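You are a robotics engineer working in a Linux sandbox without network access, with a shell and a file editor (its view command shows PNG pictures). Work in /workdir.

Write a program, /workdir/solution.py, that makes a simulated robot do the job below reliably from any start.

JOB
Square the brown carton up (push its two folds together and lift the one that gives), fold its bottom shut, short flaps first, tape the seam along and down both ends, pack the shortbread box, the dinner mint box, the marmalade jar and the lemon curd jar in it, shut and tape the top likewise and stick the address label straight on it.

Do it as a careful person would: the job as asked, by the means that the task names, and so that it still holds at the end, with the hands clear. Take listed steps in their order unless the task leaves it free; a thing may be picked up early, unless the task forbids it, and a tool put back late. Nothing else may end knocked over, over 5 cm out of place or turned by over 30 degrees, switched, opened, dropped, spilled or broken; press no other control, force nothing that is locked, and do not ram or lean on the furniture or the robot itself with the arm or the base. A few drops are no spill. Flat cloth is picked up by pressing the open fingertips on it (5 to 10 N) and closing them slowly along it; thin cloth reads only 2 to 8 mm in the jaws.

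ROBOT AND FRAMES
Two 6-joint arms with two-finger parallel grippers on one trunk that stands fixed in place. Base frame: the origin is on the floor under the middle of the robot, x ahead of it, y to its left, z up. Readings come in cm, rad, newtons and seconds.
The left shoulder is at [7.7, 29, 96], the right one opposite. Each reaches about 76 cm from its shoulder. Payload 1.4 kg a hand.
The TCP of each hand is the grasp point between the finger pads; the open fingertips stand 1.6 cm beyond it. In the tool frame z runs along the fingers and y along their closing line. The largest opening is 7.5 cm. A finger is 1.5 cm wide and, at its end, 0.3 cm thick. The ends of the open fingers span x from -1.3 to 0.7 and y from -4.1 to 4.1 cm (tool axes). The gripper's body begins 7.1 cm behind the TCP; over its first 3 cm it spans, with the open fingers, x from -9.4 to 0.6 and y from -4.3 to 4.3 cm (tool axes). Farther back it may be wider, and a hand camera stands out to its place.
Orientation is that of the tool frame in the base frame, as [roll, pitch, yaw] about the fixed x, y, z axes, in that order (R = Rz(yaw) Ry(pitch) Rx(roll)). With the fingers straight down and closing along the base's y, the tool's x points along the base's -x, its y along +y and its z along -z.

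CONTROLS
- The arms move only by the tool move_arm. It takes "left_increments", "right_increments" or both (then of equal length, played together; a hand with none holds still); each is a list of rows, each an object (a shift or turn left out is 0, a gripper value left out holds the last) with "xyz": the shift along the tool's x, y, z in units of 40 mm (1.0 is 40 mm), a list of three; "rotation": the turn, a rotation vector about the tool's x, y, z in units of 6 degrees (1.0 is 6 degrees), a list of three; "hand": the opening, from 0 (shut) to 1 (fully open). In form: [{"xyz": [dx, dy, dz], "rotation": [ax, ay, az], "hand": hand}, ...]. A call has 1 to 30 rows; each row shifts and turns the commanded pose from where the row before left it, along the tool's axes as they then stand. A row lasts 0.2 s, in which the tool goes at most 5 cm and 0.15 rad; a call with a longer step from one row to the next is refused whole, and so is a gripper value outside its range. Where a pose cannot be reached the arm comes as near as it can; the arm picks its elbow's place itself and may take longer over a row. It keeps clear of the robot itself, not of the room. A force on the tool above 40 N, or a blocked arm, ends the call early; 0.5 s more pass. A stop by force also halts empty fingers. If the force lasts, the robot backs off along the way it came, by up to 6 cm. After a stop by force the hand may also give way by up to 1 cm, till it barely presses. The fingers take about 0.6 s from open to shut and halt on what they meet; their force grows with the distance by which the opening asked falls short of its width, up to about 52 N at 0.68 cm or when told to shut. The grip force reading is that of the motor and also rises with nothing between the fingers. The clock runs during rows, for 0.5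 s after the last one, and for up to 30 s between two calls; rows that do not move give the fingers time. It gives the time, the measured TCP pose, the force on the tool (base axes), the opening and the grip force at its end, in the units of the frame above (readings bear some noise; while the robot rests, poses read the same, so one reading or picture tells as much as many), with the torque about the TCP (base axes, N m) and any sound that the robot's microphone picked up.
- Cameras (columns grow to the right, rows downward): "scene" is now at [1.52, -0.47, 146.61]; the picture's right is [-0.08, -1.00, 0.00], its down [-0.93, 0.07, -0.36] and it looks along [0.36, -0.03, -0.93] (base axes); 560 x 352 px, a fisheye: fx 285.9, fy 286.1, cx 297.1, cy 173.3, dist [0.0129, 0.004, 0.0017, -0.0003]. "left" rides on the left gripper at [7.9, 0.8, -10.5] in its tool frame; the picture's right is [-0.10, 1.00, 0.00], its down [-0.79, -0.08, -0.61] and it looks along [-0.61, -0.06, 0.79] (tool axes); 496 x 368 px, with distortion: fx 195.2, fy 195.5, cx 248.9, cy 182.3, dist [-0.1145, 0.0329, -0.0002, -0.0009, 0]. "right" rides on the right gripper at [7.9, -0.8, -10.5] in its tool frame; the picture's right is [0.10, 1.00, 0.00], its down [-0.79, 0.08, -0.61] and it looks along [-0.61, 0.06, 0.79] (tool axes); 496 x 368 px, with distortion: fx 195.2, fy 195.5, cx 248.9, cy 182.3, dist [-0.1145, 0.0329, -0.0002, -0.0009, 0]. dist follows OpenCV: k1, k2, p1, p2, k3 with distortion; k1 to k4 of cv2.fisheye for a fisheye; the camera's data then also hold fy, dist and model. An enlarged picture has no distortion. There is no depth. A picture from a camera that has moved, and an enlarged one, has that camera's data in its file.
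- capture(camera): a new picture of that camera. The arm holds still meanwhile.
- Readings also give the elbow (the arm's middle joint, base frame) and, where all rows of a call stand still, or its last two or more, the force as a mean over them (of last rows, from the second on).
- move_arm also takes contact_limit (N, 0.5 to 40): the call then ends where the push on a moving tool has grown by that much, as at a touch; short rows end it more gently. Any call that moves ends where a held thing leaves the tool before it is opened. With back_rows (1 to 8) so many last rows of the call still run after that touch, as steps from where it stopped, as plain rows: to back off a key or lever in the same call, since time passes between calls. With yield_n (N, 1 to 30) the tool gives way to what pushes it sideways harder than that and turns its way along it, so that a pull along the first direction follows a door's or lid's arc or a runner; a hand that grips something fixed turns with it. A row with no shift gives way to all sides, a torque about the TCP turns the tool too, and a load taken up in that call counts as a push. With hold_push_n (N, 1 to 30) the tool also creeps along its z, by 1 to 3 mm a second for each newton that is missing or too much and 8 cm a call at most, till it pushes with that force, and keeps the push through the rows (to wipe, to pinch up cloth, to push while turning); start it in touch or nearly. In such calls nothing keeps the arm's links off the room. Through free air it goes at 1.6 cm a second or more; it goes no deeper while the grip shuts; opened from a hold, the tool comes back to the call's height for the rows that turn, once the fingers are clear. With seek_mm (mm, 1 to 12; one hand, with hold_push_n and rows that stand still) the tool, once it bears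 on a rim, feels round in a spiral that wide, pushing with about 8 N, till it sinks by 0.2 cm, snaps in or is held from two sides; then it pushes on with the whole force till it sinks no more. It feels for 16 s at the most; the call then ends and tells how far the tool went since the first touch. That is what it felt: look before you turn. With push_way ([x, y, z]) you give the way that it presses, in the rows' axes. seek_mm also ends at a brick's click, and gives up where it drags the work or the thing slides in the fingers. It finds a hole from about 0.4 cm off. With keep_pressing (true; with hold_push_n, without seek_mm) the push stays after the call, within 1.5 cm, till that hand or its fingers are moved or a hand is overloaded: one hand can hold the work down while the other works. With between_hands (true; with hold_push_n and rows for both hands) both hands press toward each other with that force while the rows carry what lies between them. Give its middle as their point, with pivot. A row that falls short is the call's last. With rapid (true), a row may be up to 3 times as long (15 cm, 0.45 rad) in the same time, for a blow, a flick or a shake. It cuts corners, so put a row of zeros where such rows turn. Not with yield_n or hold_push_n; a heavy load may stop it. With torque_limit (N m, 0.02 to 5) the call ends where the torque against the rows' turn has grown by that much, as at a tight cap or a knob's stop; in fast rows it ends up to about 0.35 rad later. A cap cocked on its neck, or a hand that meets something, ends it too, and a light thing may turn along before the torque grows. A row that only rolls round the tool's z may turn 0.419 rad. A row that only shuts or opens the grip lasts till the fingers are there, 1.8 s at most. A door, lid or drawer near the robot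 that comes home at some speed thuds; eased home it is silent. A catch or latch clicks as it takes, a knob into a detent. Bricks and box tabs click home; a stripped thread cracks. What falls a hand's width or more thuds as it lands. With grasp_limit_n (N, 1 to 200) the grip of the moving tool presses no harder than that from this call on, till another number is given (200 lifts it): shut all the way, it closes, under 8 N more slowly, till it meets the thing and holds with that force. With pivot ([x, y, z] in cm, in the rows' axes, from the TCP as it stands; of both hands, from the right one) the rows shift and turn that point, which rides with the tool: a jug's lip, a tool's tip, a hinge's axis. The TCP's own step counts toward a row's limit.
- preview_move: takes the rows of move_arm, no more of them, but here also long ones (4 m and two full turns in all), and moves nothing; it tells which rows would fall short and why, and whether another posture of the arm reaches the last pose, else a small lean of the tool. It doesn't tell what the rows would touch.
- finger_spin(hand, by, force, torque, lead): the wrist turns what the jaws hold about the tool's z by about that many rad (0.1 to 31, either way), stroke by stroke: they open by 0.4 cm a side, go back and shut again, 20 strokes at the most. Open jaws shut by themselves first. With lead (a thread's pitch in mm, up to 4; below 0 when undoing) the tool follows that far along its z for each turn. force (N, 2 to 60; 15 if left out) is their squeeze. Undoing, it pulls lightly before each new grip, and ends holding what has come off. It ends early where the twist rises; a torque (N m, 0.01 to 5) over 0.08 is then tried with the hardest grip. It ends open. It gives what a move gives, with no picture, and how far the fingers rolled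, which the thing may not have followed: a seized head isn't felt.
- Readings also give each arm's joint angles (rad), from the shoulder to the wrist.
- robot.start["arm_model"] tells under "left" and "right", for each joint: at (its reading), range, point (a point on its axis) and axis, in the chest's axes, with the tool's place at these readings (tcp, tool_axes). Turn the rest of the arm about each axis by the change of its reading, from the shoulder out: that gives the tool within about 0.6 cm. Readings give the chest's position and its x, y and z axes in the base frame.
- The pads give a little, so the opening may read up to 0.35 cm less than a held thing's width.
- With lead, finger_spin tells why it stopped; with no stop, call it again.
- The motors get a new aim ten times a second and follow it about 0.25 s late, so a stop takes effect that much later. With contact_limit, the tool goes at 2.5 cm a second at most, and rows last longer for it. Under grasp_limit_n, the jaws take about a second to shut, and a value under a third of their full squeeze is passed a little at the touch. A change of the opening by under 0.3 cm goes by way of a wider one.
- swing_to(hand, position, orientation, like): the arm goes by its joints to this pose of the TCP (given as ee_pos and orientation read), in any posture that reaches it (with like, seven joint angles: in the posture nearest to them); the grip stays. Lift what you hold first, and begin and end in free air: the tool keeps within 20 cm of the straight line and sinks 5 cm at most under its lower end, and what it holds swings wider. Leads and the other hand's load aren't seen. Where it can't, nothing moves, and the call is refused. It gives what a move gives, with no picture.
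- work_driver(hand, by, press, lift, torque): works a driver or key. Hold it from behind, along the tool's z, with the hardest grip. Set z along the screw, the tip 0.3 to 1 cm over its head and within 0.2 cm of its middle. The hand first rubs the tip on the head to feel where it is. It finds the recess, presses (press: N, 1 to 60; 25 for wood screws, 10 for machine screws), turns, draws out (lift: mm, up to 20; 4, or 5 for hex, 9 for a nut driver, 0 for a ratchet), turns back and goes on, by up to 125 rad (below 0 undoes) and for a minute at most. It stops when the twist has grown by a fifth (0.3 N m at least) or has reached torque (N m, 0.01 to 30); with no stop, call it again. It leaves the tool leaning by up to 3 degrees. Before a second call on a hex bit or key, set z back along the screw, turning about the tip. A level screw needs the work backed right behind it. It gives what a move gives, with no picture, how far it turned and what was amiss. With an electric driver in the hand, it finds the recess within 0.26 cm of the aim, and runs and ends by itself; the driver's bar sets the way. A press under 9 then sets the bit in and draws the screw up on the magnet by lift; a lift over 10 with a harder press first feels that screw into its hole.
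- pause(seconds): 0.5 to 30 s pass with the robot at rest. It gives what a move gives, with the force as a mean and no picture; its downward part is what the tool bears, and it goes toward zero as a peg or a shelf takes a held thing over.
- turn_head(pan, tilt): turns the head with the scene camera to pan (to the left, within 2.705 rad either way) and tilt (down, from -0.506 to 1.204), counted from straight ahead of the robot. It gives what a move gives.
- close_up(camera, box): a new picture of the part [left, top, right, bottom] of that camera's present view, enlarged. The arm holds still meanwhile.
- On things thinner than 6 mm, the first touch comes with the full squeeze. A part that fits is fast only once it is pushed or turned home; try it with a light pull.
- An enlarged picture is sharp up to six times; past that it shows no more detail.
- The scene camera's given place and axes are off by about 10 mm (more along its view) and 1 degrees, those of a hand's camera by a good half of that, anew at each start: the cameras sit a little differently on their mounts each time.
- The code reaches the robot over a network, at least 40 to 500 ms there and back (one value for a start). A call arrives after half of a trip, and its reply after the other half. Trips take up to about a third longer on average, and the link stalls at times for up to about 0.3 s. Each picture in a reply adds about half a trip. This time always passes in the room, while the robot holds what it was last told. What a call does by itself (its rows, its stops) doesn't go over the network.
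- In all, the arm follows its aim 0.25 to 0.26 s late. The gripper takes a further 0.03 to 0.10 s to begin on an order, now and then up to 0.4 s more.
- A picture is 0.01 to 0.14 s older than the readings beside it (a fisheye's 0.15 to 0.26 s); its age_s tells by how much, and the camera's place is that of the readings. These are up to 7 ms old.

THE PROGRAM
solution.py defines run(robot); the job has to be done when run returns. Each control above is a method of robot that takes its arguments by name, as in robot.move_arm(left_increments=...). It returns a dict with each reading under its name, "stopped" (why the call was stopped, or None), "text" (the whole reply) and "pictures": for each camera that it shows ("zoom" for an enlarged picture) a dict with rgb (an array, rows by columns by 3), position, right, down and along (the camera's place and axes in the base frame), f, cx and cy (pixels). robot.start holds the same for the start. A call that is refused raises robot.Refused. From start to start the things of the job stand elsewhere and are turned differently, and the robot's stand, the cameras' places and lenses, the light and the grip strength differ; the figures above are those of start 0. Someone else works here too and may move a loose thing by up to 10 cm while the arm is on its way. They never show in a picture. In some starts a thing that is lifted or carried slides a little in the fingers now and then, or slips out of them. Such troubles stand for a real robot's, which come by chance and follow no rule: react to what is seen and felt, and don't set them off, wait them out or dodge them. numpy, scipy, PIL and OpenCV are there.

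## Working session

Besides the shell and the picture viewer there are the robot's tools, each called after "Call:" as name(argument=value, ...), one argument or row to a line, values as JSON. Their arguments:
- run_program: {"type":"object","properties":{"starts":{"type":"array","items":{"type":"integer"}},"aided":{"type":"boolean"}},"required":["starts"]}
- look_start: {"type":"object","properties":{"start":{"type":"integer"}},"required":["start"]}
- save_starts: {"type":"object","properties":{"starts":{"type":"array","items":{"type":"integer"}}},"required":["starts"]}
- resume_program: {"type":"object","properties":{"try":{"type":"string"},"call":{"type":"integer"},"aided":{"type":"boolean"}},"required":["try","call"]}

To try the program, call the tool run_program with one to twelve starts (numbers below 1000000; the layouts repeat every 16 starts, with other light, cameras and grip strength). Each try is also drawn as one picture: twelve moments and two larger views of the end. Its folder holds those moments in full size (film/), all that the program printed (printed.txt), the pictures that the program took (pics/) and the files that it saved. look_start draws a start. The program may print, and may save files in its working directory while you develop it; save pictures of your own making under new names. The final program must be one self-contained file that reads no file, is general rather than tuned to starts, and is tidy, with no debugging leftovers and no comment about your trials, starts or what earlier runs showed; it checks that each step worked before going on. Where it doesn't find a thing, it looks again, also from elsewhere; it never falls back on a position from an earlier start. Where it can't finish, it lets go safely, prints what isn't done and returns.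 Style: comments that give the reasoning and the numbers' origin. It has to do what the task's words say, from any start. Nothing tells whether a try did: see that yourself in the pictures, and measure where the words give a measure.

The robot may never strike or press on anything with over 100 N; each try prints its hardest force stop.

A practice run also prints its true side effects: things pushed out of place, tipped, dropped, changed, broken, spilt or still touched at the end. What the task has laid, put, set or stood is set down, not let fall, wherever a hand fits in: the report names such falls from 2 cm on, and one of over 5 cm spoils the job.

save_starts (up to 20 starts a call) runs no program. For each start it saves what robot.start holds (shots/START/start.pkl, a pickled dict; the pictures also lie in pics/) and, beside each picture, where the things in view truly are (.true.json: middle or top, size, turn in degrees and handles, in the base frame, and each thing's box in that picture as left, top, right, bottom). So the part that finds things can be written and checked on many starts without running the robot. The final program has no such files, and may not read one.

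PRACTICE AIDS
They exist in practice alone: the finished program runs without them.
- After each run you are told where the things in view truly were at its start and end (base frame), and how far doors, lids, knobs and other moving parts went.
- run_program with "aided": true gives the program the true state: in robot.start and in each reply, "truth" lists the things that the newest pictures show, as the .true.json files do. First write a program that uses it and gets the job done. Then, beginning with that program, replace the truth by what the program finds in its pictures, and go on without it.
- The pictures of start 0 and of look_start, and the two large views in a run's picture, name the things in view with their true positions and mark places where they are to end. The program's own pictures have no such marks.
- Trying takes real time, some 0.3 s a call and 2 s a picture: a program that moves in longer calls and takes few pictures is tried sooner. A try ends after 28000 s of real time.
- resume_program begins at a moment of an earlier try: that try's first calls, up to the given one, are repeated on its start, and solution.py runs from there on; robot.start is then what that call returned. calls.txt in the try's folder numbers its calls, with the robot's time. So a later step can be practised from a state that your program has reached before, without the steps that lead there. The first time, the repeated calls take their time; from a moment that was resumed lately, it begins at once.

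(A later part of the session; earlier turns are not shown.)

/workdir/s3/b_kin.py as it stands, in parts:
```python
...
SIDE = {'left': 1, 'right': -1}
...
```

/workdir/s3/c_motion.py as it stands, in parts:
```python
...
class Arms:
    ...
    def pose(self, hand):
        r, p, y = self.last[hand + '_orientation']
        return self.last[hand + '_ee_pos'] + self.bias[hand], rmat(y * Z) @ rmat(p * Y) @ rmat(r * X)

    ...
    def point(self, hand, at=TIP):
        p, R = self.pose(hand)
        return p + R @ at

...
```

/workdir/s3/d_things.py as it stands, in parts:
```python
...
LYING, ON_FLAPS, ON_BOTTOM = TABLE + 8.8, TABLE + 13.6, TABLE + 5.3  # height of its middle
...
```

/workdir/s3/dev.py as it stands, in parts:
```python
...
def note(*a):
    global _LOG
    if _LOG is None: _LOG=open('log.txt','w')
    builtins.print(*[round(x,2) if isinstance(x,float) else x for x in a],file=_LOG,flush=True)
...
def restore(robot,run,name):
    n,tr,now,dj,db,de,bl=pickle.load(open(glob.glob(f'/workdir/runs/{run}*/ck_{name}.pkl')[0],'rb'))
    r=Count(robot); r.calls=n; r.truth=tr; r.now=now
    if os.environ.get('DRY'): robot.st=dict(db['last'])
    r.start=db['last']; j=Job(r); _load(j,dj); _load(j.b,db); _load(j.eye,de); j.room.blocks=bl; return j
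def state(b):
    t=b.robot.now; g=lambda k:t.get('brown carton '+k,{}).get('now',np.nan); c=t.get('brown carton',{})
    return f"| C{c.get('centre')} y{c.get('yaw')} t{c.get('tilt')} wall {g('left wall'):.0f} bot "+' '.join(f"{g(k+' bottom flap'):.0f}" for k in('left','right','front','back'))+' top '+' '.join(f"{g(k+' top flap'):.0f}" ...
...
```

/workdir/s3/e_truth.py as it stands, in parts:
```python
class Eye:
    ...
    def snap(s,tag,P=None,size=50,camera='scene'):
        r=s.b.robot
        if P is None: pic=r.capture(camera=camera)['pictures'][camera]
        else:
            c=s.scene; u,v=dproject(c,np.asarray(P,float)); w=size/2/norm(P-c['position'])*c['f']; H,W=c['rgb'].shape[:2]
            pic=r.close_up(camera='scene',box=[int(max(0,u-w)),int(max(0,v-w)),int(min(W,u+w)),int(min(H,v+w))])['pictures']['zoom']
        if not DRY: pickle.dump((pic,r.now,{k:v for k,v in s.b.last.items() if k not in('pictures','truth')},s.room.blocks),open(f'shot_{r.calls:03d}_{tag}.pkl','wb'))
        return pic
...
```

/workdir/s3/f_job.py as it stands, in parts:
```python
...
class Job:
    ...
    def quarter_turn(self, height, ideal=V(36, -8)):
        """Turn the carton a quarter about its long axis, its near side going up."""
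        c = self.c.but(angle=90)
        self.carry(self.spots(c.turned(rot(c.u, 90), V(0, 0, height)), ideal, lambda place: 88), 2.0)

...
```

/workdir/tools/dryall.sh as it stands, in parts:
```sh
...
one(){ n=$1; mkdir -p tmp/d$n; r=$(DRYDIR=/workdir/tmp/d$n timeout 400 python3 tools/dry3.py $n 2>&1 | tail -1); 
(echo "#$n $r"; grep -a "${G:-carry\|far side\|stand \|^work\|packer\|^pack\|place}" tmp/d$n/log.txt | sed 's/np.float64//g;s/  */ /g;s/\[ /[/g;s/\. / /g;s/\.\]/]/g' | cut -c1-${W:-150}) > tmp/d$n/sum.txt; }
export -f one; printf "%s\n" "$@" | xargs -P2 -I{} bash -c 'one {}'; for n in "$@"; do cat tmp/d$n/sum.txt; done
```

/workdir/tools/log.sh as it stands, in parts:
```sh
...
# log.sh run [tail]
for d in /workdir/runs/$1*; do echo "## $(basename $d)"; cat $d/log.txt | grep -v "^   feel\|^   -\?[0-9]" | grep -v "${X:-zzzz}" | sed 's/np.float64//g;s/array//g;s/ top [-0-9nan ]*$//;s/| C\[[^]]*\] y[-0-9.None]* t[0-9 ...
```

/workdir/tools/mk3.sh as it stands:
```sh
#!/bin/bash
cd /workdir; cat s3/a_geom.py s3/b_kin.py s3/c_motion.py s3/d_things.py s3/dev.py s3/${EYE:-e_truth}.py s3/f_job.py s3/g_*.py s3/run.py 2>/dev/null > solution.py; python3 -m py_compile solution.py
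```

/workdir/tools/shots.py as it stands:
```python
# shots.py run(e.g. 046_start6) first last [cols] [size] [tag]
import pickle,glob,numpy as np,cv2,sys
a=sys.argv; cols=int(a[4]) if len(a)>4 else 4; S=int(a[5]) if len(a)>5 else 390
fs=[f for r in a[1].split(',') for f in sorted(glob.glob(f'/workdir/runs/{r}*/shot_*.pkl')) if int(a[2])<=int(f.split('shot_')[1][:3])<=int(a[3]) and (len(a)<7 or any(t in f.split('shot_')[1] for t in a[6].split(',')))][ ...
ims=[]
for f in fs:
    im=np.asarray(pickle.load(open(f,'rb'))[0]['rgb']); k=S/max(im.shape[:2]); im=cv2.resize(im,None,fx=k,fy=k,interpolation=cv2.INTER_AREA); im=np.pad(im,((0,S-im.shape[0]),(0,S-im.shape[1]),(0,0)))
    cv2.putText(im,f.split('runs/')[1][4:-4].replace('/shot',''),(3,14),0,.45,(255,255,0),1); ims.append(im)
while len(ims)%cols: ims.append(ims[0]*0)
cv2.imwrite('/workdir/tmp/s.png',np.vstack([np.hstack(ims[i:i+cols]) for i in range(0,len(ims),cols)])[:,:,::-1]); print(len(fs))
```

Call:
run_program(
  starts=[0,2,3,7],
  aided=true,
)

```text
start 0: the program crashed; ended at 259 s after 157 calls; force stops 0; side effects: gift carton is still touched; gift tape gun is still touched; picture: runs/049_start0/film.png
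truly, at the start (base frame, cm): shortbread box middle [65.5, 14.0, 75.8], turned 95.0 degrees; brown carton inside top [43.0, 0.0, 82.8], turned -90.0 degrees; dinner mint box middle [66.2, -5.2, 75.5], turned 116.0 degrees; marmalade jar middle [49.9, 34.3, 77.0], turned 111.0 degrees; lemon curd jar middle [41.6, 35.6, 77.0], turned -94.0 degrees; address label middle [68.5, -23.5, 81.5], turned -90.0 degrees; brown carton left bottom flap middle [38.5, 3.5, 74.9], turned to 0.0 degrees (shut 90.0, open 0.0); brown carton front bottom flap middle [38.1, 0.0, 74.2], turned to 0.0 degrees (shut 90.0, open 0.0); brown carton left wall middle [47.5, 3.5, 74.9], turned to 2.0 degrees (shut 90.0, open 0.0); red tape gun middle [51.4, -41.6, 76.9], turned 10.0 degrees; brown carton right bottom flap middle [38.5, -20.5, 74.5], turned to -0.0 degrees (shut 90.0, open 0.0); brown carton left top flap middle [56.5, 3.5, 74.9], turned to 0.0 degrees (shut 90.0, open 0.0); brown carton back bottom flap middle [38.1, -17.0, 75.2], turned to 0.0 degrees (shut 90.0, open 0.0); brown carton back wall middle [47.5, -17.0, 75.2], turned to 178.0 degrees (shut 90.0, open 0.0); microwave timer dial middle [58.0, 46.6, 100.7], turned to 0.0 degrees (shut 0.0, open 300.0); microwave power dial middle [58.0, 46.6, 110.4], turned to 180.0 degrees (shut 0.0, open 180.0)
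truly, at the end (base frame, cm): brown carton middle [18.2, 2.9, 85.0], turned -81.0 degrees; shortbread box middle [40.5, 25.9, 75.8], turned -165.0 degrees; brown carton inside top [25.6, 4.3, 91.2], turned -81.0 degrees; dinner mint box middle [55.4, 25.7, 75.5], turned -156.0 degrees; marmalade jar middle [49.9, 34.3, 77.0], turned 111.0 degrees; address label middle [68.5, -23.5, 81.5], turned -90.0 degrees; red tape gun middle [33.7, -14.7, 102.2], turned -75.0 degrees; brown carton right wall middle [28.4, -7.8, 87.2], turned to 90.0 degrees (shut 90.0, open 0.0); brown carton back top flap middle [37.1, 5.6, 79.5], turned to -1.3 degrees (shut 90.0, open 0.0); brown carton back wall middle [34.9, 5.6, 88.7], turned to 90.0 degrees (shut 90.0, open 0.0); brown carton right bottom flap middle [26.7, -3.5, 91.8], turned to 87.5 degrees (shut 90.0, open 0.0); brown carton back bottom flap middle [29.9, 5.1, 95.4], turned to 53.2 degrees (shut 90.0, open 0.0); brown carton front top flap middle [20.3, 3.0, 75.8], turned to 1.3 degrees (shut 90.0, open 0.0); brown carton front bottom flap middle [19.8, 3.5, 93.2], turned to 52.3 degrees (shut 90.0, open 0.0); brown carton left bottom flap middle [24.3, 12.0, 91.3], turned to 87.6 degrees (shut 90.0, open 0.0); brown carton left top flap middle [26.7, 16.2, 77.6], turned to 1.3 degrees (shut 90.0, open 0.0)
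truly, parts that move: brown carton left bottom flap turns from 90 (shut) to 0 (open) degrees: 0 at the start, 0 to 154.5 on the way, 87.6 at the end; brown carton front bottom flap turns from 90 (shut) to 0 (open) degrees: 0 at the start, 0 to 90.3 on the way, 52.3 at the end; brown carton left wall turns from 90 (shut) to 0 (open) degrees: 2 at the start, 2 to 135 on the way, 90 at the end; brown carton right bottom flap turns from 90 (shut) to 0 (open) degrees: -0 at the start, -0 to 140.7 on the way, 87.5 at the end; brown carton left top flap turns from 90 (shut) to 0 (open) degrees: 0 at the start, 0 to 11.8 on the way, 1.3 at the end; brown carton back bottom flap turns from 90 (shut) to 0 (open) degrees: 0 at the start, 0 to 90.3 on the way, 53.2 at the end; brown carton back wall turns from 90 (shut) to 0 (open) degrees: 178 at the start, 45 to 178 on the way, 90 at the end; microwave timer dial turns from 0 (shut) to 300 (open) degrees: 0 at the start, 0 to 0 on the way, 0 at the end
Traceback (most recent call last):
  File "solution.py", line 1432, in run
    j.tape(); save(j,'taped0')
    ~~~~~~^^
  File "solution.py", line 1203, in tape
    self.run_tape()
    ~~~~~~~~~~~~~^^
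  File "solution.py", line 1235, in run_tape
    expect(False, 'the tape was not cut')
    ~~~~~~^^^^^^^^^^^^^^^^^^^^^^^^^^^^^^^
  File "solution.py", line 84, in expect
    raise Failed(otherwise)
<run_path>.Failed: the tape was not cut

start 2: the program crashed; ended at 52 s after 35 calls; force stops 0; side effects: none; picture: runs/049_start2/film.png
truly, at the start (base frame, cm): brown carton middle [33.3, -10.4, 74.2], turned -95.0 degrees; shortbread box middle [48.2, 17.4, 75.8], turned -81.0 degrees; brown carton inside top [28.9, -10.0, 82.8], turned -95.0 degrees; dinner mint box middle [51.0, 4.6, 75.5], turned 162.0 degrees; marmalade jar middle [31.3, 9.2, 77.0], turned -65.0 degrees; lemon curd jar middle [39.3, 24.4, 77.0], turned 80.0 degrees; address label middle [59.4, -34.4, 81.5], turned -74.0 degrees; microwave timer dial middle [48.0, 36.6, 100.7], turned to 0.0 degrees (shut 0.0, open 300.0); brown carton back wall middle [31.8, -27.3, 75.2], turned to 178.0 degrees (shut 90.0, open 0.0); brown carton back top flap middle [41.1, -28.2, 75.2], turned to 0.0 degrees (shut 90.0, open 0.0); brown carton left wall middle [33.6, -6.9, 74.9], turned to 2.0 degrees (shut 90.0, open 0.0); brown carton front top flap middle [42.6, -11.3, 74.2], turned to 0.0 degrees (shut 90.0, open 0.0); microwave power dial middle [48.0, 36.6, 110.4], turned to 180.0 degrees (shut 0.0, open 180.0); brown carton back bottom flap middle [22.4, -26.5, 75.2], turned to 0.0 degrees (shut 90.0, open 0.0); brown carton left top flap middle [42.6, -7.7, 74.9], turned to 0.0 degrees (shut 90.0, open 0.0); brown carton front bottom flap middle [24.0, -9.6, 74.2], turned to 0.0 degrees (shut 90.0, open 0.0)
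truly, at the end (base frame, cm): brown carton middle [33.1, -10.9, 74.2], turned -96.0 degrees; shortbread box middle [48.2, 17.4, 75.8], turned -81.0 degrees; brown carton inside top [28.7, -10.5, 82.8], turned -96.0 degrees; dinner mint box middle [51.0, 4.6, 75.5], turned 162.0 degrees; marmalade jar middle [30.4, 18.2, 77.0], turned -65.0 degrees; lemon curd jar middle [39.3, 24.4, 77.0], turned 80.0 degrees; address label middle [59.4, -34.4, 81.5], turned -74.0 degrees; brown carton left wall middle [33.5, -7.4, 74.9], turned to 2.0 degrees (shut 90.0, open 0.0); brown carton right wall middle [31.1, -31.3, 74.5], turned to 2.0 degrees (shut 90.0, open 0.0); brown carton left bottom flap middle [24.5, -6.5, 74.9], turned to 0.0 degrees (shut 90.0, open 0.0); brown carton left top flap middle [42.4, -8.3, 74.9], turned to 0.0 degrees (shut 90.0, open 0.0); brown carton back wall middle [31.4, -27.8, 75.2], turned to 178.0 degrees (shut 90.0, open 0.0); brown carton right bottom flap middle [22.1, -30.4, 74.5], turned to -0.0 degrees (shut 90.0, open 0.0); brown carton back top flap middle [40.8, -28.8, 75.2], turned to 0.0 degrees (shut 90.0, open 0.0); brown carton front bottom flap middle [23.8, -10.0, 74.2], turned to 0.1 degrees (shut 90.0, open 0.0); brown carton front top flap middle [42.5, -11.9, 74.2], turned to 0.1 degrees (shut 90.0, open 0.0)
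truly, parts that move: microwave timer dial turns from 0 (shut) to 300 (open) degrees: 0 at the start, 0 to 0 on the way, 0 at the end; brown carton back wall turns from 90 (shut) to 0 (open) degrees: 178 at the start, 177.9 to 178 on the way, 178 at the end; brown carton back top flap turns from 90 (shut) to 0 (open) degrees: 0 at the start, 0 to 0 on the way, 0 at the end; brown carton left wall turns from 90 (shut) to 0 (open) degrees: 2 at the start, 2 to 2.1 on the way, 2 at the end; brown carton front top flap turns from 90 (shut) to 0 (open) degrees: 0 at the start, 0 to 0.1 on the way, 0.1 at the end; microwave power dial turns from 0 (shut) to 180 (open) degrees: 180 at the start, 180 to 180 on the way, 180 at the end; brown carton back bottom flap turns from 90 (shut) to 0 (open) degrees: 0 at the start, 0 to 0 on the way, 0 at the end; brown carton left top flap turns from 90 (shut) to 0 (open) degrees: 0 at the start, 0 to 0 on the way, 0 at the end
Traceback (most recent call last):
  File "solution.py", line 1427, in run
    j=Job(Count(robot)); j.survey(); j.make_room(); save(j,'room'); j.square(); save(j,'square')
                                                                    ~~~~~~~~^^
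  File "solution.py", line 811, in square
    raise Failed('the fold did not give')
<run_path>.Failed: the fold did not give

start 3: the program crashed; ended at 208 s after 111 calls; force stops 0; side effects: gift carton front bottom is still touched; gift tape gun is still touched; picture: runs/049_start3/film.png
truly, at the start (base frame, cm): shortbread box middle [39.6, 16.0, 75.8], turned 178.0 degrees; brown carton inside top [39.2, -6.7, 82.8], turned -98.0 degrees; dinner mint box middle [63.6, 9.5, 75.5], turned 110.0 degrees; marmalade jar middle [58.4, 21.0, 77.0], turned 179.0 degrees; lemon curd jar middle [40.1, 25.6, 77.0], turned 11.0 degrees; address label middle [67.1, -29.1, 81.5], turned -84.0 degrees; brown carton front bottom flap middle [34.4, -6.0, 74.2], turned to 0.0 degrees (shut 90.0, open 0.0); brown carton left bottom flap middle [35.3, -2.6, 74.9], turned to 0.0 degrees (shut 90.0, open 0.0); brown carton back bottom flap middle [31.9, -22.8, 75.2], turned to 0.0 degrees (shut 90.0, open 0.0); brown carton left wall middle [44.2, -3.9, 74.9], turned to 2.0 degrees (shut 90.0, open 0.0); brown carton back wall middle [41.1, -24.2, 75.2], turned to 178.0 degrees (shut 90.0, open 0.0); brown carton front top flap middle [52.9, -8.8, 74.2], turned to 0.0 degrees (shut 90.0, open 0.0); brown carton left top flap middle [53.1, -5.2, 74.9], turned to 0.0 degrees (shut 90.0, open 0.0); brown carton back top flap middle [50.4, -25.6, 75.2], turned to 0.0 degrees (shut 90.0, open 0.0); microwave timer dial middle [53.0, 41.7, 100.7], turned to 0.0 degrees (shut 0.0, open 300.0); microwave power dial middle [53.0, 41.7, 110.4], turned to 180.0 degrees (shut 0.0, open 180.0)
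truly, at the end (base frame, cm): brown carton middle [33.8, -20.6, 87.6], turned -62.0 degrees; shortbread box middle [39.6, 16.0, 75.8], turned 178.0 degrees; brown carton inside top [41.5, -16.5, 92.1], turned -62.0 degrees; dinner mint box middle [63.6, 9.5, 75.5], turned 110.0 degrees; marmalade jar middle [58.4, 21.0, 77.0], turned 179.0 degrees; lemon curd jar middle [40.1, 25.6, 77.0], turned 11.0 degrees; address label middle [67.1, -29.1, 81.5], turned -84.0 degrees; brown carton left bottom flap middle [37.7, -9.5, 92.6], turned to 86.4 degrees (shut 90.0, open 0.0); brown carton front bottom flap middle [36.4, -19.2, 95.9], turned to 42.5 degrees (shut 90.0, open 0.0); red tape gun middle [44.9, -22.6, 105.7], turned -72.0 degrees; brown carton left wall middle [35.7, -5.7, 87.6], turned to 90.2 degrees (shut 90.0, open 0.0); brown carton back bottom flap middle [46.8, -13.6, 96.2], turned to 36.8 degrees (shut 90.0, open 0.0); brown carton back wall middle [49.1, -12.4, 87.6], turned to 89.8 degrees (shut 90.0, open 0.0); brown carton right bottom flap middle [45.3, -23.8, 90.6], turned to 113.6 degrees (shut 90.0, open 0.0); brown carton left top flap middle [35.7, -5.8, 78.7], turned to 1.0 degrees (shut 90.0, open 0.0); brown carton front top flap middle [33.9, -20.6, 78.3], turned to 1.7 degrees (shut 90.0, open 0.0)
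truly, parts that move: brown carton front bottom flap turns from 90 (shut) to 0 (open) degrees: 0 at the start, 0 to 85.1 on the way, 42.5 at the end; brown carton left bottom flap turns from 90 (shut) to 0 (open) degrees: 0 at the start, 0 to 134.6 on the way, 86.4 at the end; brown carton back bottom flap turns from 90 (shut) to 0 (open) degrees: 0 at the start, 0 to 90.3 on the way, 36.8 at the end; brown carton left wall turns from 90 (shut) to 0 (open) degrees: 2 at the start, 2 to 135 on the way, 90.2 at the end; brown carton back wall turns from 90 (shut) to 0 (open) degrees: 178 at the start, 45 to 178 on the way, 89.8 at the end; brown carton front top flap turns from 90 (shut) to 0 (open) degrees: 0 at the start, -1.9 to 3.3 on the way, 1.7 at the end; brown carton left top flap turns from 90 (shut) to 0 (open) degrees: 0 at the start, 0 to 3.1 on the way, 1 at the end; brown carton back top flap turns from 90 (shut) to 0 (open) degrees: 0 at the start, -0.8 to 1.1 on the way, 1.1 at the end
Traceback (most recent call last):
  File "solution.py", line 1432, in run
    j.tape(); save(j,'taped0')
    ~~~~~~^^
  File "solution.py", line 1203, in tape
    self.run_tape()
    ~~~~~~~~~~~~~^^
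  File "solution.py", line 1218, in run_tape
    self.roll((-11, top, 78, -Z * 6.5), (-8, top, 78, u - Z * 8), (-3, top, 80, u - Z * 8), look=True)
    ~~~~~~~~~^^^^^^^^^^^^^^^^^^^^^^^^^^^^^^^^^^^^^^^^^^^^^^^^^^^^^^^^^^^^^^^^^^^^^^^^^^^^^^^^^^^^^^^^^
  File "solution.py", line 1163, in roll
    b.move({'right': [self.taping_pose(*key) for key in keys]}, speed=speed)
    ~~~~~~^^^^^^^^^^^^^^^^^^^^^^^^^^^^^^^^^^^^^^^^^^^^^^^^^^^^^^^^^^^^^^^^^^
  File "solution.py", line 349, in move
    raise Stopped(self.last['stopped'] or 'a pose is out of reach')
<run_path>.Stopped: stopped in row 12 (left hand): the held thing left the tool; the commanded pose is now the measured one

start 7: the program crashed; ended at 276 s after 150 calls; force stops 0; side effects: none; picture: runs/049_start7/film.png
truly, at the start (base frame, cm): brown carton middle [41.8, -10.0, 74.2], turned -106.0 degrees; shortbread box middle [55.0, 19.0, 75.8], turned 16.0 degrees; brown carton inside top [37.5, -8.7, 82.8], turned -106.0 degrees; dinner mint box middle [57.5, 5.3, 75.5], turned -15.0 degrees; marmalade jar middle [30.9, 12.4, 77.0], turned 31.0 degrees; lemon curd jar middle [28.1, 23.0, 77.0], turned 54.0 degrees; address label middle [61.4, -34.0, 81.5], turned -65.0 degrees; brown carton back bottom flap middle [28.0, -23.7, 75.2], turned to 0.0 degrees (shut 90.0, open 0.0); brown carton left bottom flap middle [34.1, -4.1, 74.9], turned to 0.0 degrees (shut 90.0, open 0.0); brown carton front bottom flap middle [32.7, -7.4, 74.2], turned to 0.0 degrees (shut 90.0, open 0.0); brown carton back wall middle [37.0, -26.3, 75.2], turned to 178.0 degrees (shut 90.0, open 0.0); brown carton left wall middle [42.7, -6.6, 74.9], turned to 2.0 degrees (shut 90.0, open 0.0); microwave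 timer dial middle [48.0, 36.6, 100.7], turned to 0.0 degrees (shut 0.0, open 300.0); microwave power dial middle [48.0, 36.6, 110.4], turned to 180.0 degrees (shut 0.0, open 180.0); brown carton back top flap middle [46.0, -28.9, 75.2], turned to 0.0 degrees (shut 90.0, open 0.0); brown carton front top flap middle [50.8, -12.6, 74.2], turned to 0.0 degrees (shut 90.0, open 0.0)
truly, at the end (base frame, cm): brown carton middle [37.7, -21.2, 87.6], turned -44.0 degrees; shortbread box middle [55.0, 19.0, 75.8], turned 16.0 degrees; brown carton inside top [43.7, -15.0, 92.1], turned -44.0 degrees; dinner mint box middle [41.9, 25.6, 75.5], turned 12.0 degrees; marmalade jar middle [30.9, 12.4, 77.0], turned 31.0 degrees; lemon curd jar middle [28.1, 23.0, 77.0], turned 54.0 degrees; address label middle [61.4, -34.0, 81.5], turned -65.0 degrees; microwave timer dial middle [48.0, 36.6, 100.7], turned to 0.0 degrees (shut 0.0, open 300.0); microwave power dial middle [48.0, 36.6, 110.4], turned to 180.0 degrees (shut 0.0, open 180.0); microwave door middle [50.8, 59.6, 105.1], turned to 0.0 degrees (shut 0.0, open 100.0); red tape gun middle [36.1, -51.7, 76.9], turned 21.0 degrees; brown carton front bottom flap middle [40.7, -18.1, 92.7], turned to 90.2 degrees (shut 90.0, open 0.0); brown carton right bottom flap middle [49.7, -20.6, 92.3], turned to 89.9 degrees (shut 90.0, open 0.0); brown carton right wall middle [52.7, -23.7, 87.6], turned to 87.7 degrees (shut 90.0, open 0.0); brown carton front top flap middle [37.8, -21.2, 78.3], turned to 0.9 degrees (shut 90.0, open 0.0); brown carton left bottom flap middle [38.2, -9.9, 92.3], turned to 89.9 degrees (shut 90.0, open 0.0)
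truly, parts that move: brown carton back bottom flap turns from 90 (shut) to 0 (open) degrees: 0 at the start, 0 to 90.3 on the way, 90.2 at the end; brown carton left bottom flap turns from 90 (shut) to 0 (open) degrees: 0 at the start, 0 to 148.6 on the way, 89.9 at the end; brown carton front bottom flap turns from 90 (shut) to 0 (open) degrees: 0 at the start, 0 to 90.3 on the way, 90.2 at the end; brown carton back wall turns from 90 (shut) to 0 (open) degrees: 178 at the start, 45 to 178 on the way, 92.3 at the end; brown carton left wall turns from 90 (shut) to 0 (open) degrees: 2 at the start, 2 to 135 on the way, 87.7 at the end; microwave timer dial turns from 0 (shut) to 300 (open) degrees: 0 at the start, 0 to 0 on the way, 0 at the end; microwave power dial turns from 0 (shut) to 180 (open) degrees: 180 at the start, 180 to 180 on the way, 180 at the end; brown carton back top flap turns from 90 (shut) to 0 (open) degrees: 0 at the start, -0.6 to 1.7 on the way, 0.8 at the end
Traceback (most recent call last):
  File "solution.py", line 1433, in run
    j.turn_over(); j.choose_packer(); save(j,'over')
    ~~~~~~~~~~~^^
  File "solution.py", line 976, in turn_over
    self.quarter_turn(LYING)
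    ~~~~~~~~~~~~~~~~~^^^^^^^
  File "solution.py", line 945, in quarter_turn
    self.carry(self.spots(c.turned(rot(c.u, 90), V(0, 0, height)), ideal, lambda place: 88), 2.0)
    ~~~~~~~~~~^^^^^^^^^^^^^^^^^^^^^^^^^^^^^^^^^^^^^^^^^^^^^^^^^^^^^^^^^^^^^^^^^^^^^^^^^^^^^^^^^^^
  File "solution.py", line 910, in carry
    keys, gaps, q = self.plan_carry(goals, lift, shift)
                    ~~~~~~~~~~~~~~~^^^^^^^^^^^^^^^^^^^^
  File "solution.py", line 902, in plan_carry
    raise Failed('the arms cannot move the carton to any free place')
<run_path>.Failed: the arms cannot move the carton to any free place
```

```bash
cd /workdir; f(){ grep -av "^   feel\|^   -\?[0-9]\|gun off by" runs/049_start$1/log.txt | sed 's/np.float64//g;s/array//g;s/ top [-0-9nan ]*$//;s/  */ /g;s/\[ /[/g;s/\. / /g' | cut -c1-175; }; echo S0; f 0 | sed -n '/ckpt work/,$p' | head -28; echo S3; f 3 | sed -n '/ckpt work/,$p'; echo S2; grep -av "^   feel" runs/049_start2/log.txt | sed 's/np.float64//g;s/array//g;s/  */ /g' | cut -c1-150
```

```text
S0
== ckpt work call 65 t 109.1
short 135 | C[29.9, -23.6, 87.6] y-65.0 t90 wall 91 bot 154 141 1 0
 see [37.7 -19.8 87.6] 115.2 91 off [-0.3 -0.4 -3.1 0 ] res 0.07 4 [87, 78, 0, 1]
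bar | C[29.9, -23.6, 87.6] y-65.0 t90 wall 91 bot 94 98 1 0 top 1 nan 0 nan [0.4 -0.2 -0.5]
far 40 | C[30.1, -23.5, 87.6] y-62.0 t90 wall 88 bot 94 98 1 44 top 1 nan -2 nan [-1 7.2 7.2]
far 90 | C[30.3, -23.3, 87.6] y-64.0 t90 wall 90 bot 90 90 1 87 top 1 nan -1 nan [-3 6.4 1.5]
 see [37.9 -19.6 87.6] 116.0 89 off [0.2 0.2 0.8 -0 ] res 0.04 4 [87, 88, 46, 1]
near 40 | C[30.4, -23.2, 87.6] y-64.0 t90 wall 89 bot 87 88 42 46 top nan 0 -2 3 [0.6 -7.6 6.6]
near 90 | C[30.0, -23.4, 87.6] y-64.0 t90 wall 89 bot 90 90 90 46 top nan 0 nan 1 [3 -6.5 1 ]
 see [37.9 -19.6 87.6] 116.5 89 off [-0.1 0 0.5 -0 ] res 0.01 2 [88, 88, 46, 46]
== ckpt flaps0 call 92 t 169.9
 (gun unseen)
gun gap 2.18
stand 5.12 [61.2 -33.9 76.9] 42.0
== ckpt gun call 103 t 187.1
 (gun unseen)
gun gap 2.2
shut [-0.1 0.3 1.1] | C[29.8, -23.1, 87.6] y-64.0 t89 wall 89 bot 90 90 90 89
 see [37.7 -19.4 87.7] 116.2 89 off [-0.2 0.2 -0.3 0.1] res 0.23 3 [90, 90, 89, 90]
== ckpt hold0 call 113 t 213.9
roll (-16.5, -5, 110) read [-16.3 -0 -5.2] true [-15.9 -0 -5.3] rot [-0 1 -0.] C[29.8, -23.1, 87.6] y-64.0 t89 wall 89 bot 90 90 90 89
roll (-15, -5, 110) read [-15 0 -5.2] true [-15.1 -0.2 -5.3] rot [-1 -0 3.] C[29.8, -23.1, 87.6] y-64.0 t89 wall 89 bot 90 90 90 89
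roll (-13.6, -5, 110) read [-13.2 -0.3 -5.1] true [-13.5 -0.1 -5.3] rot [1 -1 -2.] C[29.6, -23.0, 87.6] y-64.0 t89 wall 89 bot 90 90 90 90
 heard 122 rip
roll (-13.6, -1.2, 103) read [-12.7 0.2 -1 ] true [-13 0.2 -1.3] rot [0 -1 -1.] C[29.4, -22.8, 87.6] y-64.0 t88 wall 89 bot 90 90 90 90
roll (-11.3, 2.25, 78) read [-12 0.6 2.9] true [-11.6 0.7 2.3] rot [0 -1 -2.] C[29.4, -22.8, 87.6] y-64.0 t88 wall 89 bot 90 90 90 90
roll (-11.1, 1.65, 78) read [-12.1 0.2 1.7] true [-12.1 0.2 1.8] rot [0 -0 1.] C[29.4, -22.8, 87.6] y-64.0 t88 wall 89 bot 90 90 90 90
roll (-3, 1.65, 80) read [-9.8 -6 -1.8] true [-11 -6.3 -1.6] rot [1 -2 1.] C[26.9, -20.9, 87.3] y-72.0 t87 wall 89 bot 90 90 90 90
S3
== ckpt work call 48 t 81.2
short 135 | C[32.6, -21.2, 87.6] y-55.0 t90 wall 90 bot 135 141 0 0
 see [39.8 -16.3 87.6] 124.7 90 off [-0.8 0.2 -0.8 0 ] res 0.05 4 [75, 79, 0, 0]
bar | C[32.6, -21.2, 87.6] y-55.0 t90 wall 90 bot 93 93 0 0 top 1 nan 2 nan [0.4 0.1 -0.2]
far 40 | C[32.5, -21.2, 87.6] y-55.0 t90 wall 90 bot 93 93 0 38 top 1 nan 2 nan [-2 7.7 6.4]
far 90 | C[32.8, -21.0, 87.6] y-55.0 t90 wall 90 bot 90 90 0 90 top 1 nan 0 nan [-4.3 6.2 0.9]
 see [40 -16.3 87.6] 124.8 89 off [0.2 -0 0 -0 ] res 0.06 3 [86, 88, 47, 0]
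near 40 | C[33.1, -20.9, 87.6] y-56.0 t90 wall 90 bot 87 88 40 47 top nan 1 -2 nan [1.6 -7.5 6.7]
near 90 | C[32.8, -21.1, 87.7] y-56.0 t90 wall 90 bot 90 89 85 47 top nan 1 1 1 [3.9 -6.1 1.1]
 see [40 -16.1 87.6] 124.8 89 off [0.1 0.2 -0 0 ] res 0.03 2 [88, 88, 47, 44]
== ckpt flaps0 call 74 t 143.7
 (gun unseen)
gun gap 2.18
stand 8.61 [55.1 -40.7 76.9] 31.0
== ckpt gun call 85 t 162.1
gun gap 2.2
shut [-1.3 0.1 1 ] | C[33.8, -20.0, 87.6] y-59.0 t90 wall 90 bot 88 88 54 47
 see [41.3 -15.5 87.6] 121.0 90 off [1.2 0.5 -3.8 0 ] res 0.07 3 [88, 88, 47, 54]
== ckpt hold0 call 95 t 190.1
roll (-16.5, -5, 110) read [-16.2 -0.3 -5 ] true [-16.1 -0.2 -5 ] rot [0 1 -1.] C[33.8, -20.0, 87.6] y-59.0 t90 wall 90 bot 88 88 54 47
roll (-15, -5, 110) read [-14.8 -0.3 -5 ] true [-14.6 -0.2 -4.9] rot [-0 0 0.] C[33.8, -20.0, 87.6] y-59.0 t90 wall 90 bot 88 88 54 47
roll (-13.6, -5, 110) read [-13.2 -0.3 -4.8] true [-13.5 -0.3 -4.9] rot [0 -1 -1.] C[33.8, -20.0, 87.6] y-59.0 t90 wall 90 bot 87 88 54 47
 heard 104 rip, rip
roll (-13.6, -1.2, 103) read [-12.9 -0.1 -0.9] true [-13.3 -0 -1 ] rot [-1 -2 1.] C[33.7, -20.0, 87.6] y-59.0 t90 wall 92 bot 89 89 54 46
roll (-11.3, 2.25, 78) read [-11.9 -0.1 2.5] true [-11.8 0.3 2.7] rot [-1 -0 -0.] C[33.7, -20.0, 87.6] y-59.0 t90 wall 92 bot 89 89 54 46
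roll (-11.1, 1.65, 78) read [-11.8 -0.8 1.1] true [-12 -0.7 1.1] rot [-0 -1 -2.] C[33.7, -20.0, 87.6] y-59.0 t90 wall 92 bot 89 89 54 46
STOP 111 stopped in row 12 (left hand): the held thing left the tool; the commanded pose is now the measured one
S2
place marmalade jar left 7.66 [31.3 9.2 77. ] [30. 18. 77.]
pinch marmalade jar left 5.12 [ 0.8 -0.6 -0.3]
set [ 0.3 -0.1 0. ] 5.12 | C[33.3, -10.4, 74.2] y-95.0 t0 wall 2 bot 0 nan 
== ckpt room call 14 t 23.6
beside 0.43 0 [([-0.4, -4.4, -9. ]), ([ 0.7, 4.2, -9. ])]
 1.3 [([ 3., 13., -0.]), ([ -3., -13., -2.])]
 0.9 [([ 0., 11., -1.]), ([-3., -9., -1.])]
 0.5 [([-0., 5., 1.]), ([-2., -4., 1.])]
 0.0 [([0., 0., 3.]), ([-1., -1., 1.])]
 -0.4 [([-2., -3., 1.]), ([0., 3., 1.])]
 -0.8 [([-1., -6., 1.]), ([0., 6., 0.])]
 -1.2 [([-2., -7., 1.]), ([ 3., 6., -2.])]
 -1.6 [([-2., -7., 1.]), ([ 4., 6., -3.])]
squeeze {'left': ([ 0. , 0. , -0.3]), 'right': ([ 0. , 0. , -0.2])} -1.38
(2, 28) [-0.3 -1.6 0.5] [ -2.8 -39.9 0.7] | C[33.4, -10.6, 74.3] y-94.0 t0 wall 2 bot 0 nan 0 0 top 0 nan 0 0
(38, 5) [-0.5 -3. 0.2] [ -2.8 -41.5 9.5] | C[33.2, -12.4, 76.9] y-94.0 t13 wall 2 bot 0 nan 0 0 top 0 nan 0 0
apart 41.05
(3, -3) [-0.1 -0.1 -0.1] [ -3.4 -41.8 0.7] | C[33.1, -10.9, 74.2] y-96.0 t0 wall 2 bot 0 nan 0 0 top 0 nan 0 0
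```

```bash
cd /workdir; for n in 0 3 7; do echo S$n; grep -a "^squeeze\|^(2, 28\|^(38\|^carr\|^clamped\|^work\|^   -1.[26]\|^   -0.8" runs/049_start$n/log.txt | sed 's/np.float64//g;s/array//g;s/ bot .*//;s/  */ /g;s/\[ /[/g;s/\. / /g' | cut -c1-150; done; python3 tools/shots.py 049_start3 84 106 5 312
```

```text
S0
 -0.8 [([-1., -5., 1.]), ([1., 2., 1.])]
 -1.2 [([1., -5., 1.]), ([1., 3., 0.])]
squeeze {'left': ([0 , 0 , -0.3]), 'right': ([0 , 0 , 0.3])} -0.79
(2, 28) [0.1 -1.5 0.4] [-0 -39.9 0.8] | C[47.5, 1.1, 74.2] y-90.0 t0 wall 2
(38, 5) [0.3 -3.4 0.1] [-0.1 -40.9 9.5] | C[47.7, -1.8, 74.2] y-91.0 t0 wall 33
carry [40 -8 87.6] 88 0.21 [7.5, 7.5]
clamped [([0.1, 11.7, 1 ]), ([-0.6, -12.3, 0.1])] | C[48.6, -13.1, 74.2] y-92.0 t0 wall 88
carried [([0.8, 12.1, 0.4]), ([-0.7, -12.3, 0.5])] | C[31.5, -7.7, 87.6] y-95.0 t90 wall 93
work 3.0 48
carry [44 -14 87.6] 127 0.17 [7.5, 7.5]
clamped [([0.7, 11.9, 0.8]), ([-1.1, -12.5, 0.4])] | C[32.0, -7.3, 87.6] y-93.0 t90 wall 87
carried [([-5.7, 7.8, 4 ]), ([6.2, -8.3, -0.1])] | C[33.5, -23.0, 88.8] y-86.0 t94 wall 123
S3
 -0.8 [([1., -0., 1.]), ([-0., 2., -1.])]
squeeze {'left': ([0., 0., 0.]), 'right': ([0., 0., 0.])} -0.23
(2, 28) [-0.3 -0.9 0.5] [-5.6 -40.2 0.8] | C[43.7, -7.6, 74.2] y-98.0 t0 wall 3
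(38, 5) [-0.4 -3.1 0.1] [-5.8 -40.9 9.7] | C[43.2, -10.6, 74.2] y-98.0 t0 wall 34
carry [36 -8 87.6] 88 0.21 [7.5, 7.5]
clamped [([1.3, 11.8, 1.4]), ([-1.7, -13.1, 0.4])] | C[41.6, -27.3, 74.2] y-95.0 t0 wall 89
carried [([0.4, 9.5, 2.2]), ([-0.1, -10.7, 1.7])] | C[30.8, -8.2, 87.6] y-56.0 t90 wall 48
work 3.0 60
carry [40 -16 87.6] 124 0.21 [7.5, 7.5]
clamped [([-4.7, 10.4, 2.3]), ([7 , -11.8, -0.1])] | C[32.7, -14.3, 87.6] y-65.0 t90 wall 96
carried [([-5 , 7.9, 4.1]), ([5.3, -8.5, 0.4])] | C[27.3, -24.9, 88.7] y-91.0 t93 wall 124
work 3.0 60
carry [40 -16 87.6] 124 0.21 [7.5, 7.5]
clamped [([-0.2, 12.2, 1.6]), ([1.2, -13.3, 0.1])] | C[26.1, -22.0, 87.6] y-86.0 t90 wall 90
carried [([-6.1, 10 , 1.2]), ([7.5, -11.3, 0.3])] | C[33.5, -21.5, 87.6] y-55.0 t90 wall 89
S7
 -0.8 [([-0., -5., 2.]), ([1., 3., -1.])]
 -1.2 [([1., -4., 0.]), ([4., 5., -1.])]
squeeze {'left': ([0 , 0 , -0.2]), 'right': ([0 , 0 , 0.1])} -0.92
(2, 28) [-0.3 -1.6 0.4] [-11 -38.8 0.8] | C[41.7, -9.7, 74.2] y-106.0 t0 wall 2
(38, 5) [-0.6 -3.5 0.3] [-11.5 -39.1 9.8] | C[41.1, -12.5, 74.3] y-107.0 t1 wall 34
carry [36 -8 87.6] 88 0.18 [7.5, 0]
clamped [([3.4, 11.3, 1 ]), ([-3.6, -11.7, 0.6])] | C[38.9, -20.7, 74.2] y-109.0 t0 wall 86
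carried [([0.4, 12.1, 1 ]), ([-0.1, -12.5, 0.1])] | C[27.2, -8.0, 87.8] y-90.0 t90 wall 87
work 3.0 60
carry [40 -16 87.6] 124 0.21 [7.5, 7.5]
clamped [([0.3, 12.2, 1.2]), ([0.1, -12.7, 0.3])] | C[27.8, -8.3, 87.7] y-89.0 t90 wall 86
carried [([-6.1, 10.2, 1.4]), ([7.1, -10.7, 0.5])] | C[33.7, -20.5, 87.6] y-56.0 t90 wall 88
9
```

View /workdir/tmp/s.png

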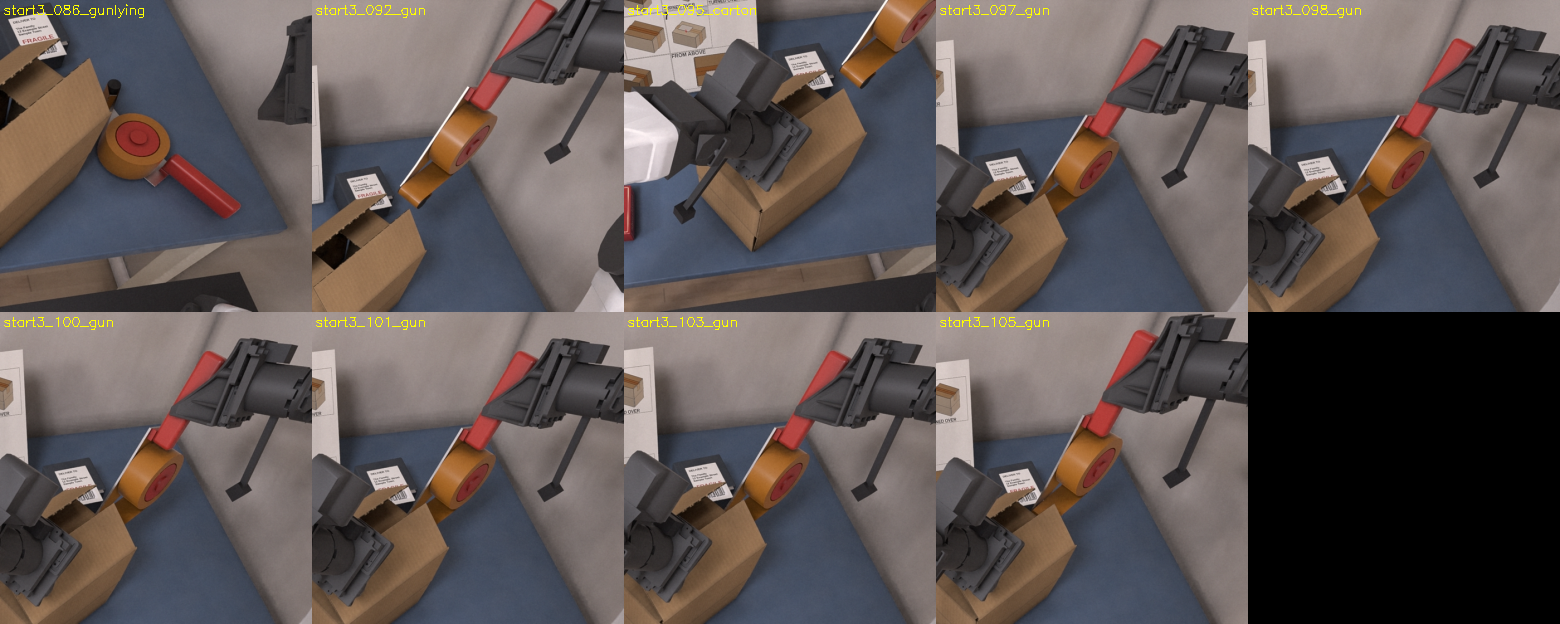

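```bash
cd /workdir; grep -a "ckpt" runs/049_start3/log.txt runs/049_start7/log.txt runs/049_start2/log.txt| cut -d/ -f2- | tr '\n' ' '; ls runs/049_start3 | grep -v shot_ | tr '\n' ' '; cat > s3/run.py <<'E'
def run(robot):
    j=restore(robot,'049_start3','square'); b=j.b
    real=b.move
    def slow(ways,gaps=None,speed=15.,**k):
        if speed in(9,7) and len(ways)==2:
            for i in range(len(ways['left'])):
                real({h:[w[i]] for h,w in ways.items()},None,speed,**k); j.eye.snap('turn',j.c.mid,56); T=b.robot.now
                o=[]
                for h in SIDE:
                    w=T.get(f'brown carton {h} wall'); R=b.pose(h)[1]
                    o+=[b.point(h)-w['centre'] if w else None,R[:,1]*10,R[:,2]*10]
                note(i,*o,state(b)[:50])
        else: real(ways,gaps,speed,**k)
    b.move=slow
    j.quarter_turn(ON_FLAPS)
E
tools/mk3.sh
```

```text
049_start3/log.txt:== ckpt room call 3 t 3.8 049_start3/log.txt:== ckpt square call 31 t 40.9 049_start3/log.txt:== ckpt stand call 38 t 62.6 049_start3/log.txt:== ckpt work call 48 t 81.2 049_start3/log.txt:== ckpt flaps0 call 74 t 143.7 049_start3/log.txt:== ckpt gun call 85 t 162.1 049_start3/log.txt:== ckpt hold0 call 95 t 190.1 049_start7/log.txt:== ckpt room call 14 t 26.7 049_start7/log.txt:== ckpt square call 43 t 65.5 049_start7/log.txt:== ckpt stand call 49 t 84.2 049_start7/log.txt:== ckpt work call 54 t 94.5 049_start7/log.txt:== ckpt flaps0 call 81 t 158.9 049_start7/log.txt:== ckpt gun call 92 t 176.2 049_start7/log.txt:== ckpt hold0 call 102 t 204.0 049_start7/log.txt:== ckpt far0 call 129 t 236.7 049_start7/log.txt:== ckpt taped0 call 150 t 276.4 049_start2/log.txt:== ckpt room call 14 t 23.6 calls.txt ck_flaps0.pkl ck_gun.pkl ck_hold0.pkl ck_room.pkl ck_square.pkl ck_stand.pkl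 ck_work.pkl film film.png log.txt pics printed.txt solution.py 
```

Call:
resume_program(
  try="049_start3",
  call=31,
  aided=true,
)

```text
start 3: the program ran to its end; ended at 71 s after 25 calls; force stops 0; side effects: none; picture: runs/050_start3/film.png
truly, at the start (base frame, cm): shortbread box middle [39.6, 16.0, 75.8], turned 178.0 degrees; brown carton inside top [39.2, -6.7, 82.8], turned -98.0 degrees; dinner mint box middle [63.6, 9.5, 75.5], turned 110.0 degrees; marmalade jar middle [58.4, 21.0, 77.0], turned 179.0 degrees; lemon curd jar middle [40.1, 25.6, 77.0], turned 11.0 degrees; address label middle [67.1, -29.1, 81.5], turned -84.0 degrees; brown carton front bottom flap middle [34.4, -6.0, 74.2], turned to 0.0 degrees (shut 90.0, open 0.0); brown carton left bottom flap middle [35.3, -2.6, 74.9], turned to 0.0 degrees (shut 90.0, open 0.0); brown carton back bottom flap middle [31.9, -22.8, 75.2], turned to 0.0 degrees (shut 90.0, open 0.0); brown carton left wall middle [44.2, -3.9, 74.9], turned to 2.0 degrees (shut 90.0, open 0.0); brown carton back wall middle [41.1, -24.2, 75.2], turned to 178.0 degrees (shut 90.0, open 0.0); brown carton front top flap middle [52.9, -8.8, 74.2], turned to 0.0 degrees (shut 90.0, open 0.0); brown carton left top flap middle [53.1, -5.2, 74.9], turned to 0.0 degrees (shut 90.0, open 0.0); brown carton back top flap middle [50.4, -25.6, 75.2], turned to 0.0 degrees (shut 90.0, open 0.0); microwave timer dial middle [53.0, 41.7, 100.7], turned to 0.0 degrees (shut 0.0, open 300.0); microwave power dial middle [53.0, 41.7, 110.4], turned to 180.0 degrees (shut 0.0, open 180.0)
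truly, at the end (base frame, cm): brown carton middle [35.1, -12.6, 87.6], turned -50.0 degrees; shortbread box middle [39.6, 16.0, 75.8], turned 178.0 degrees; brown carton inside top [41.8, -7.0, 92.1], turned -50.0 degrees; dinner mint box middle [63.6, 9.5, 75.5], turned 110.0 degrees; marmalade jar middle [58.4, 21.0, 77.0], turned 179.0 degrees; lemon curd jar middle [40.1, 25.6, 77.0], turned 11.0 degrees; address label middle [67.1, -29.1, 81.5], turned -84.0 degrees; brown carton left wall middle [35.8, -1.1, 87.6], turned to 63.5 degrees (shut 90.0, open 0.0); brown carton left bottom flap middle [35.8, -1.1, 96.6], turned to 0.0 degrees (shut 90.0, open 0.0); brown carton left top flap middle [35.7, -1.1, 78.7], turned to -0.6 degrees (shut 90.0, open 0.0); brown carton front bottom flap middle [35.1, -12.6, 97.0], turned to 0.3 degrees (shut 90.0, open 0.0); brown carton front top flap middle [35.2, -12.5, 78.3], turned to 1.5 degrees (shut 90.0, open 0.0); brown carton right wall middle [51.3, -19.8, 87.6], turned to 63.5 degrees (shut 90.0, open 0.0); brown carton right bottom flap middle [51.3, -19.8, 96.6], turned to 1.1 degrees (shut 90.0, open 0.0); brown carton right top flap middle [51.3, -19.8, 78.7], turned to 1.2 degrees (shut 90.0, open 0.0); brown carton back wall middle [51.9, -8.4, 87.6], turned to 116.5 degrees (shut 90.0, open 0.0)
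truly, parts that move: brown carton front bottom flap turns from 90 (shut) to 0 (open) degrees: 0 at the start, 0 to 0.3 on the way, 0.3 at the end; brown carton left bottom flap turns from 90 (shut) to 0 (open) degrees: 0 at the start, 0 to 0 on the way, 0 at the end; brown carton back bottom flap turns from 90 (shut) to 0 (open) degrees: 0 at the start, 0 to 0 on the way, 0 at the end; brown carton left wall turns from 90 (shut) to 0 (open) degrees: 2 at the start, 2 to 135 on the way, 63.5 at the end; brown carton back wall turns from 90 (shut) to 0 (open) degrees: 178 at the start, 45 to 178 on the way, 116.5 at the end; brown carton front top flap turns from 90 (shut) to 0 (open) degrees: 0 at the start, 0 to 3.4 on the way, 1.5 at the end; brown carton left top flap turns from 90 (shut) to 0 (open) degrees: 0 at the start, -0.6 to 3.1 on the way, -0.6 at the end; brown carton back top flap turns from 90 (shut) to 0 (open) degrees: 0 at the start, -0.8 to 0 on the way, -0.7 at the end
```

```bash
cd /workdir; cat runs/050_start3/log.txt | sed 's/np.float64//g;s/array//g;s/  */ /g;s/\[ /[/g;s/\. / /g' | cut -c1-200; python3 tools/shots.py 050_start3 0 999 5 312
```

```text
carry [36 -8 87.6] 88 0.21 [7.5, 7.5]
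0 [-0.9 0.6 1.4] [6.2 -1 7.8] [2.3 -9.3 -3 ] [-1.5 -0 0.3] [4 -0.8 9.2] [7.8 5.5 -2.9] | C[41.6, -27.3, 74.2] y-95.0 t0 wall 89 bot 0 -0 
clamped [([1.3, 11.8, 1.4]), ([-1.6, -13.1, 0.4])] | C[41.6, -27.3, 74.2] y-95.0 t0 wall 89 bot 0 -0 0 0 top 1 1 nan nan
0 [-0.9 0.7 1.6] [6.3 -1 7.7] [2.7 -9 -3.3] [-1.5 -0.1 1.5] [4.1 -0.7 9.1] [7.7 5.5 -3.1] | C[41.6, -27.0, 74.5] y-97.0 t1 wall 89 bot 0 -0 
1 [-0.3 0.9 2.1] [8 -1 5.9] [2 -8.8 -4.3] [-1.1 0 2.6] [6.3 -0.7 7.7] [6.2 6.5 -4.4] | C[38.5, -23.8, 77.3] y-96.0 t15 wall 90 bot 0 -0
2 [0.4 0.9 2.3] [9.2 -1 3.8] [1 -8.7 -4.8] [-0.7 0.1 2.9] [8 -0.8 5.9] [4.8 6.7 -5.6] | C[35.3, -20.6, 80.2] y-95.0 t29 wall 90 bot 0 -0
3 [1 0.8 2.5] [9.9 -0.9 1.3] [-0.2 -8.6 -5.1] [-0.2 -0.1 2.9] [9.3 -0.8 3.7] [3.2 6.9 -6.5] | C[32.5, -17.3, 82.8] y-93.0 t42 wall 88 bot 0 -0
4 [3.2 -0.3 3.8] [9.8 -1.7 -1.2] [-2 -8.8 -4.3] [-13 -1.1 4.9] [10 -0.5 0.4] [0.7 7.6 -6.4] | C[33.1, -12.6, 87.3] y-53.0 t67 wall 46 bot 0 1 
5 [2.2 0.4 4.6] [9.2 -1.6 -3.7] [-3 -8.8 -3.8] [-13.2 -0 4.3] [9.8 -0.4 -1.9] [-0.9 7.9 -6 ] | C[33.4, -10.8, 86.9] y-54.0 t72 wall 48 bot 0 1 
6 [1.2 1.1 2.9] [7.8 -1.2 -6.1] [-3.8 -8.7 -3.1] [-12.8 0.5 4.6] [9.2 -0.3 -3.9] [-1.8 8.5 -5 ] | C[33.9, -8.5, 87.2] y-53.0 t77 wall 48 bot 0 1 0
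7 [0.6 2.7 2 ] [7.8 -1.2 -6.1] [-3.8 -8.7 -3.1] [-15.6 1.3 1.5] [9 -0.1 -4.4] [-2.5 8.1 -5.3] | C[35.1, -12.6, 87.6] y-50.0 t90 wall 64 bot 0 1 
carried [([0.4, 9.6, 2 ]), ([-0.3, -10.5, 1.5])] | C[35.1, -12.6, 87.6] y-50.0 t90 wall 64 bot 0 1 0 nan top -1 1 2 nan
0 [0.5 5.3 -0.1] [7.6 -0.3 -6.5] [-3.8 -8.4 -4 ] [-15.9 -0.5 -0.1] [9 -0.3 -4.3] [-2.6 7.5 -6 ] | C[35.1, -12.6, 87.6] y-50.0 t90 wall 64 bot 0 1 
1 [0.6 8.8 0.2] [7.6 -0.3 -6.4] [-3.7 -8.4 -4 ] [-15.9 -4 0.1] [9.1 -0.3 -4.2] [-2.5 7.5 -6.1] | C[35.1, -12.6, 87.6] y-50.0 t90 wall 64 bot 0 1 
11
```

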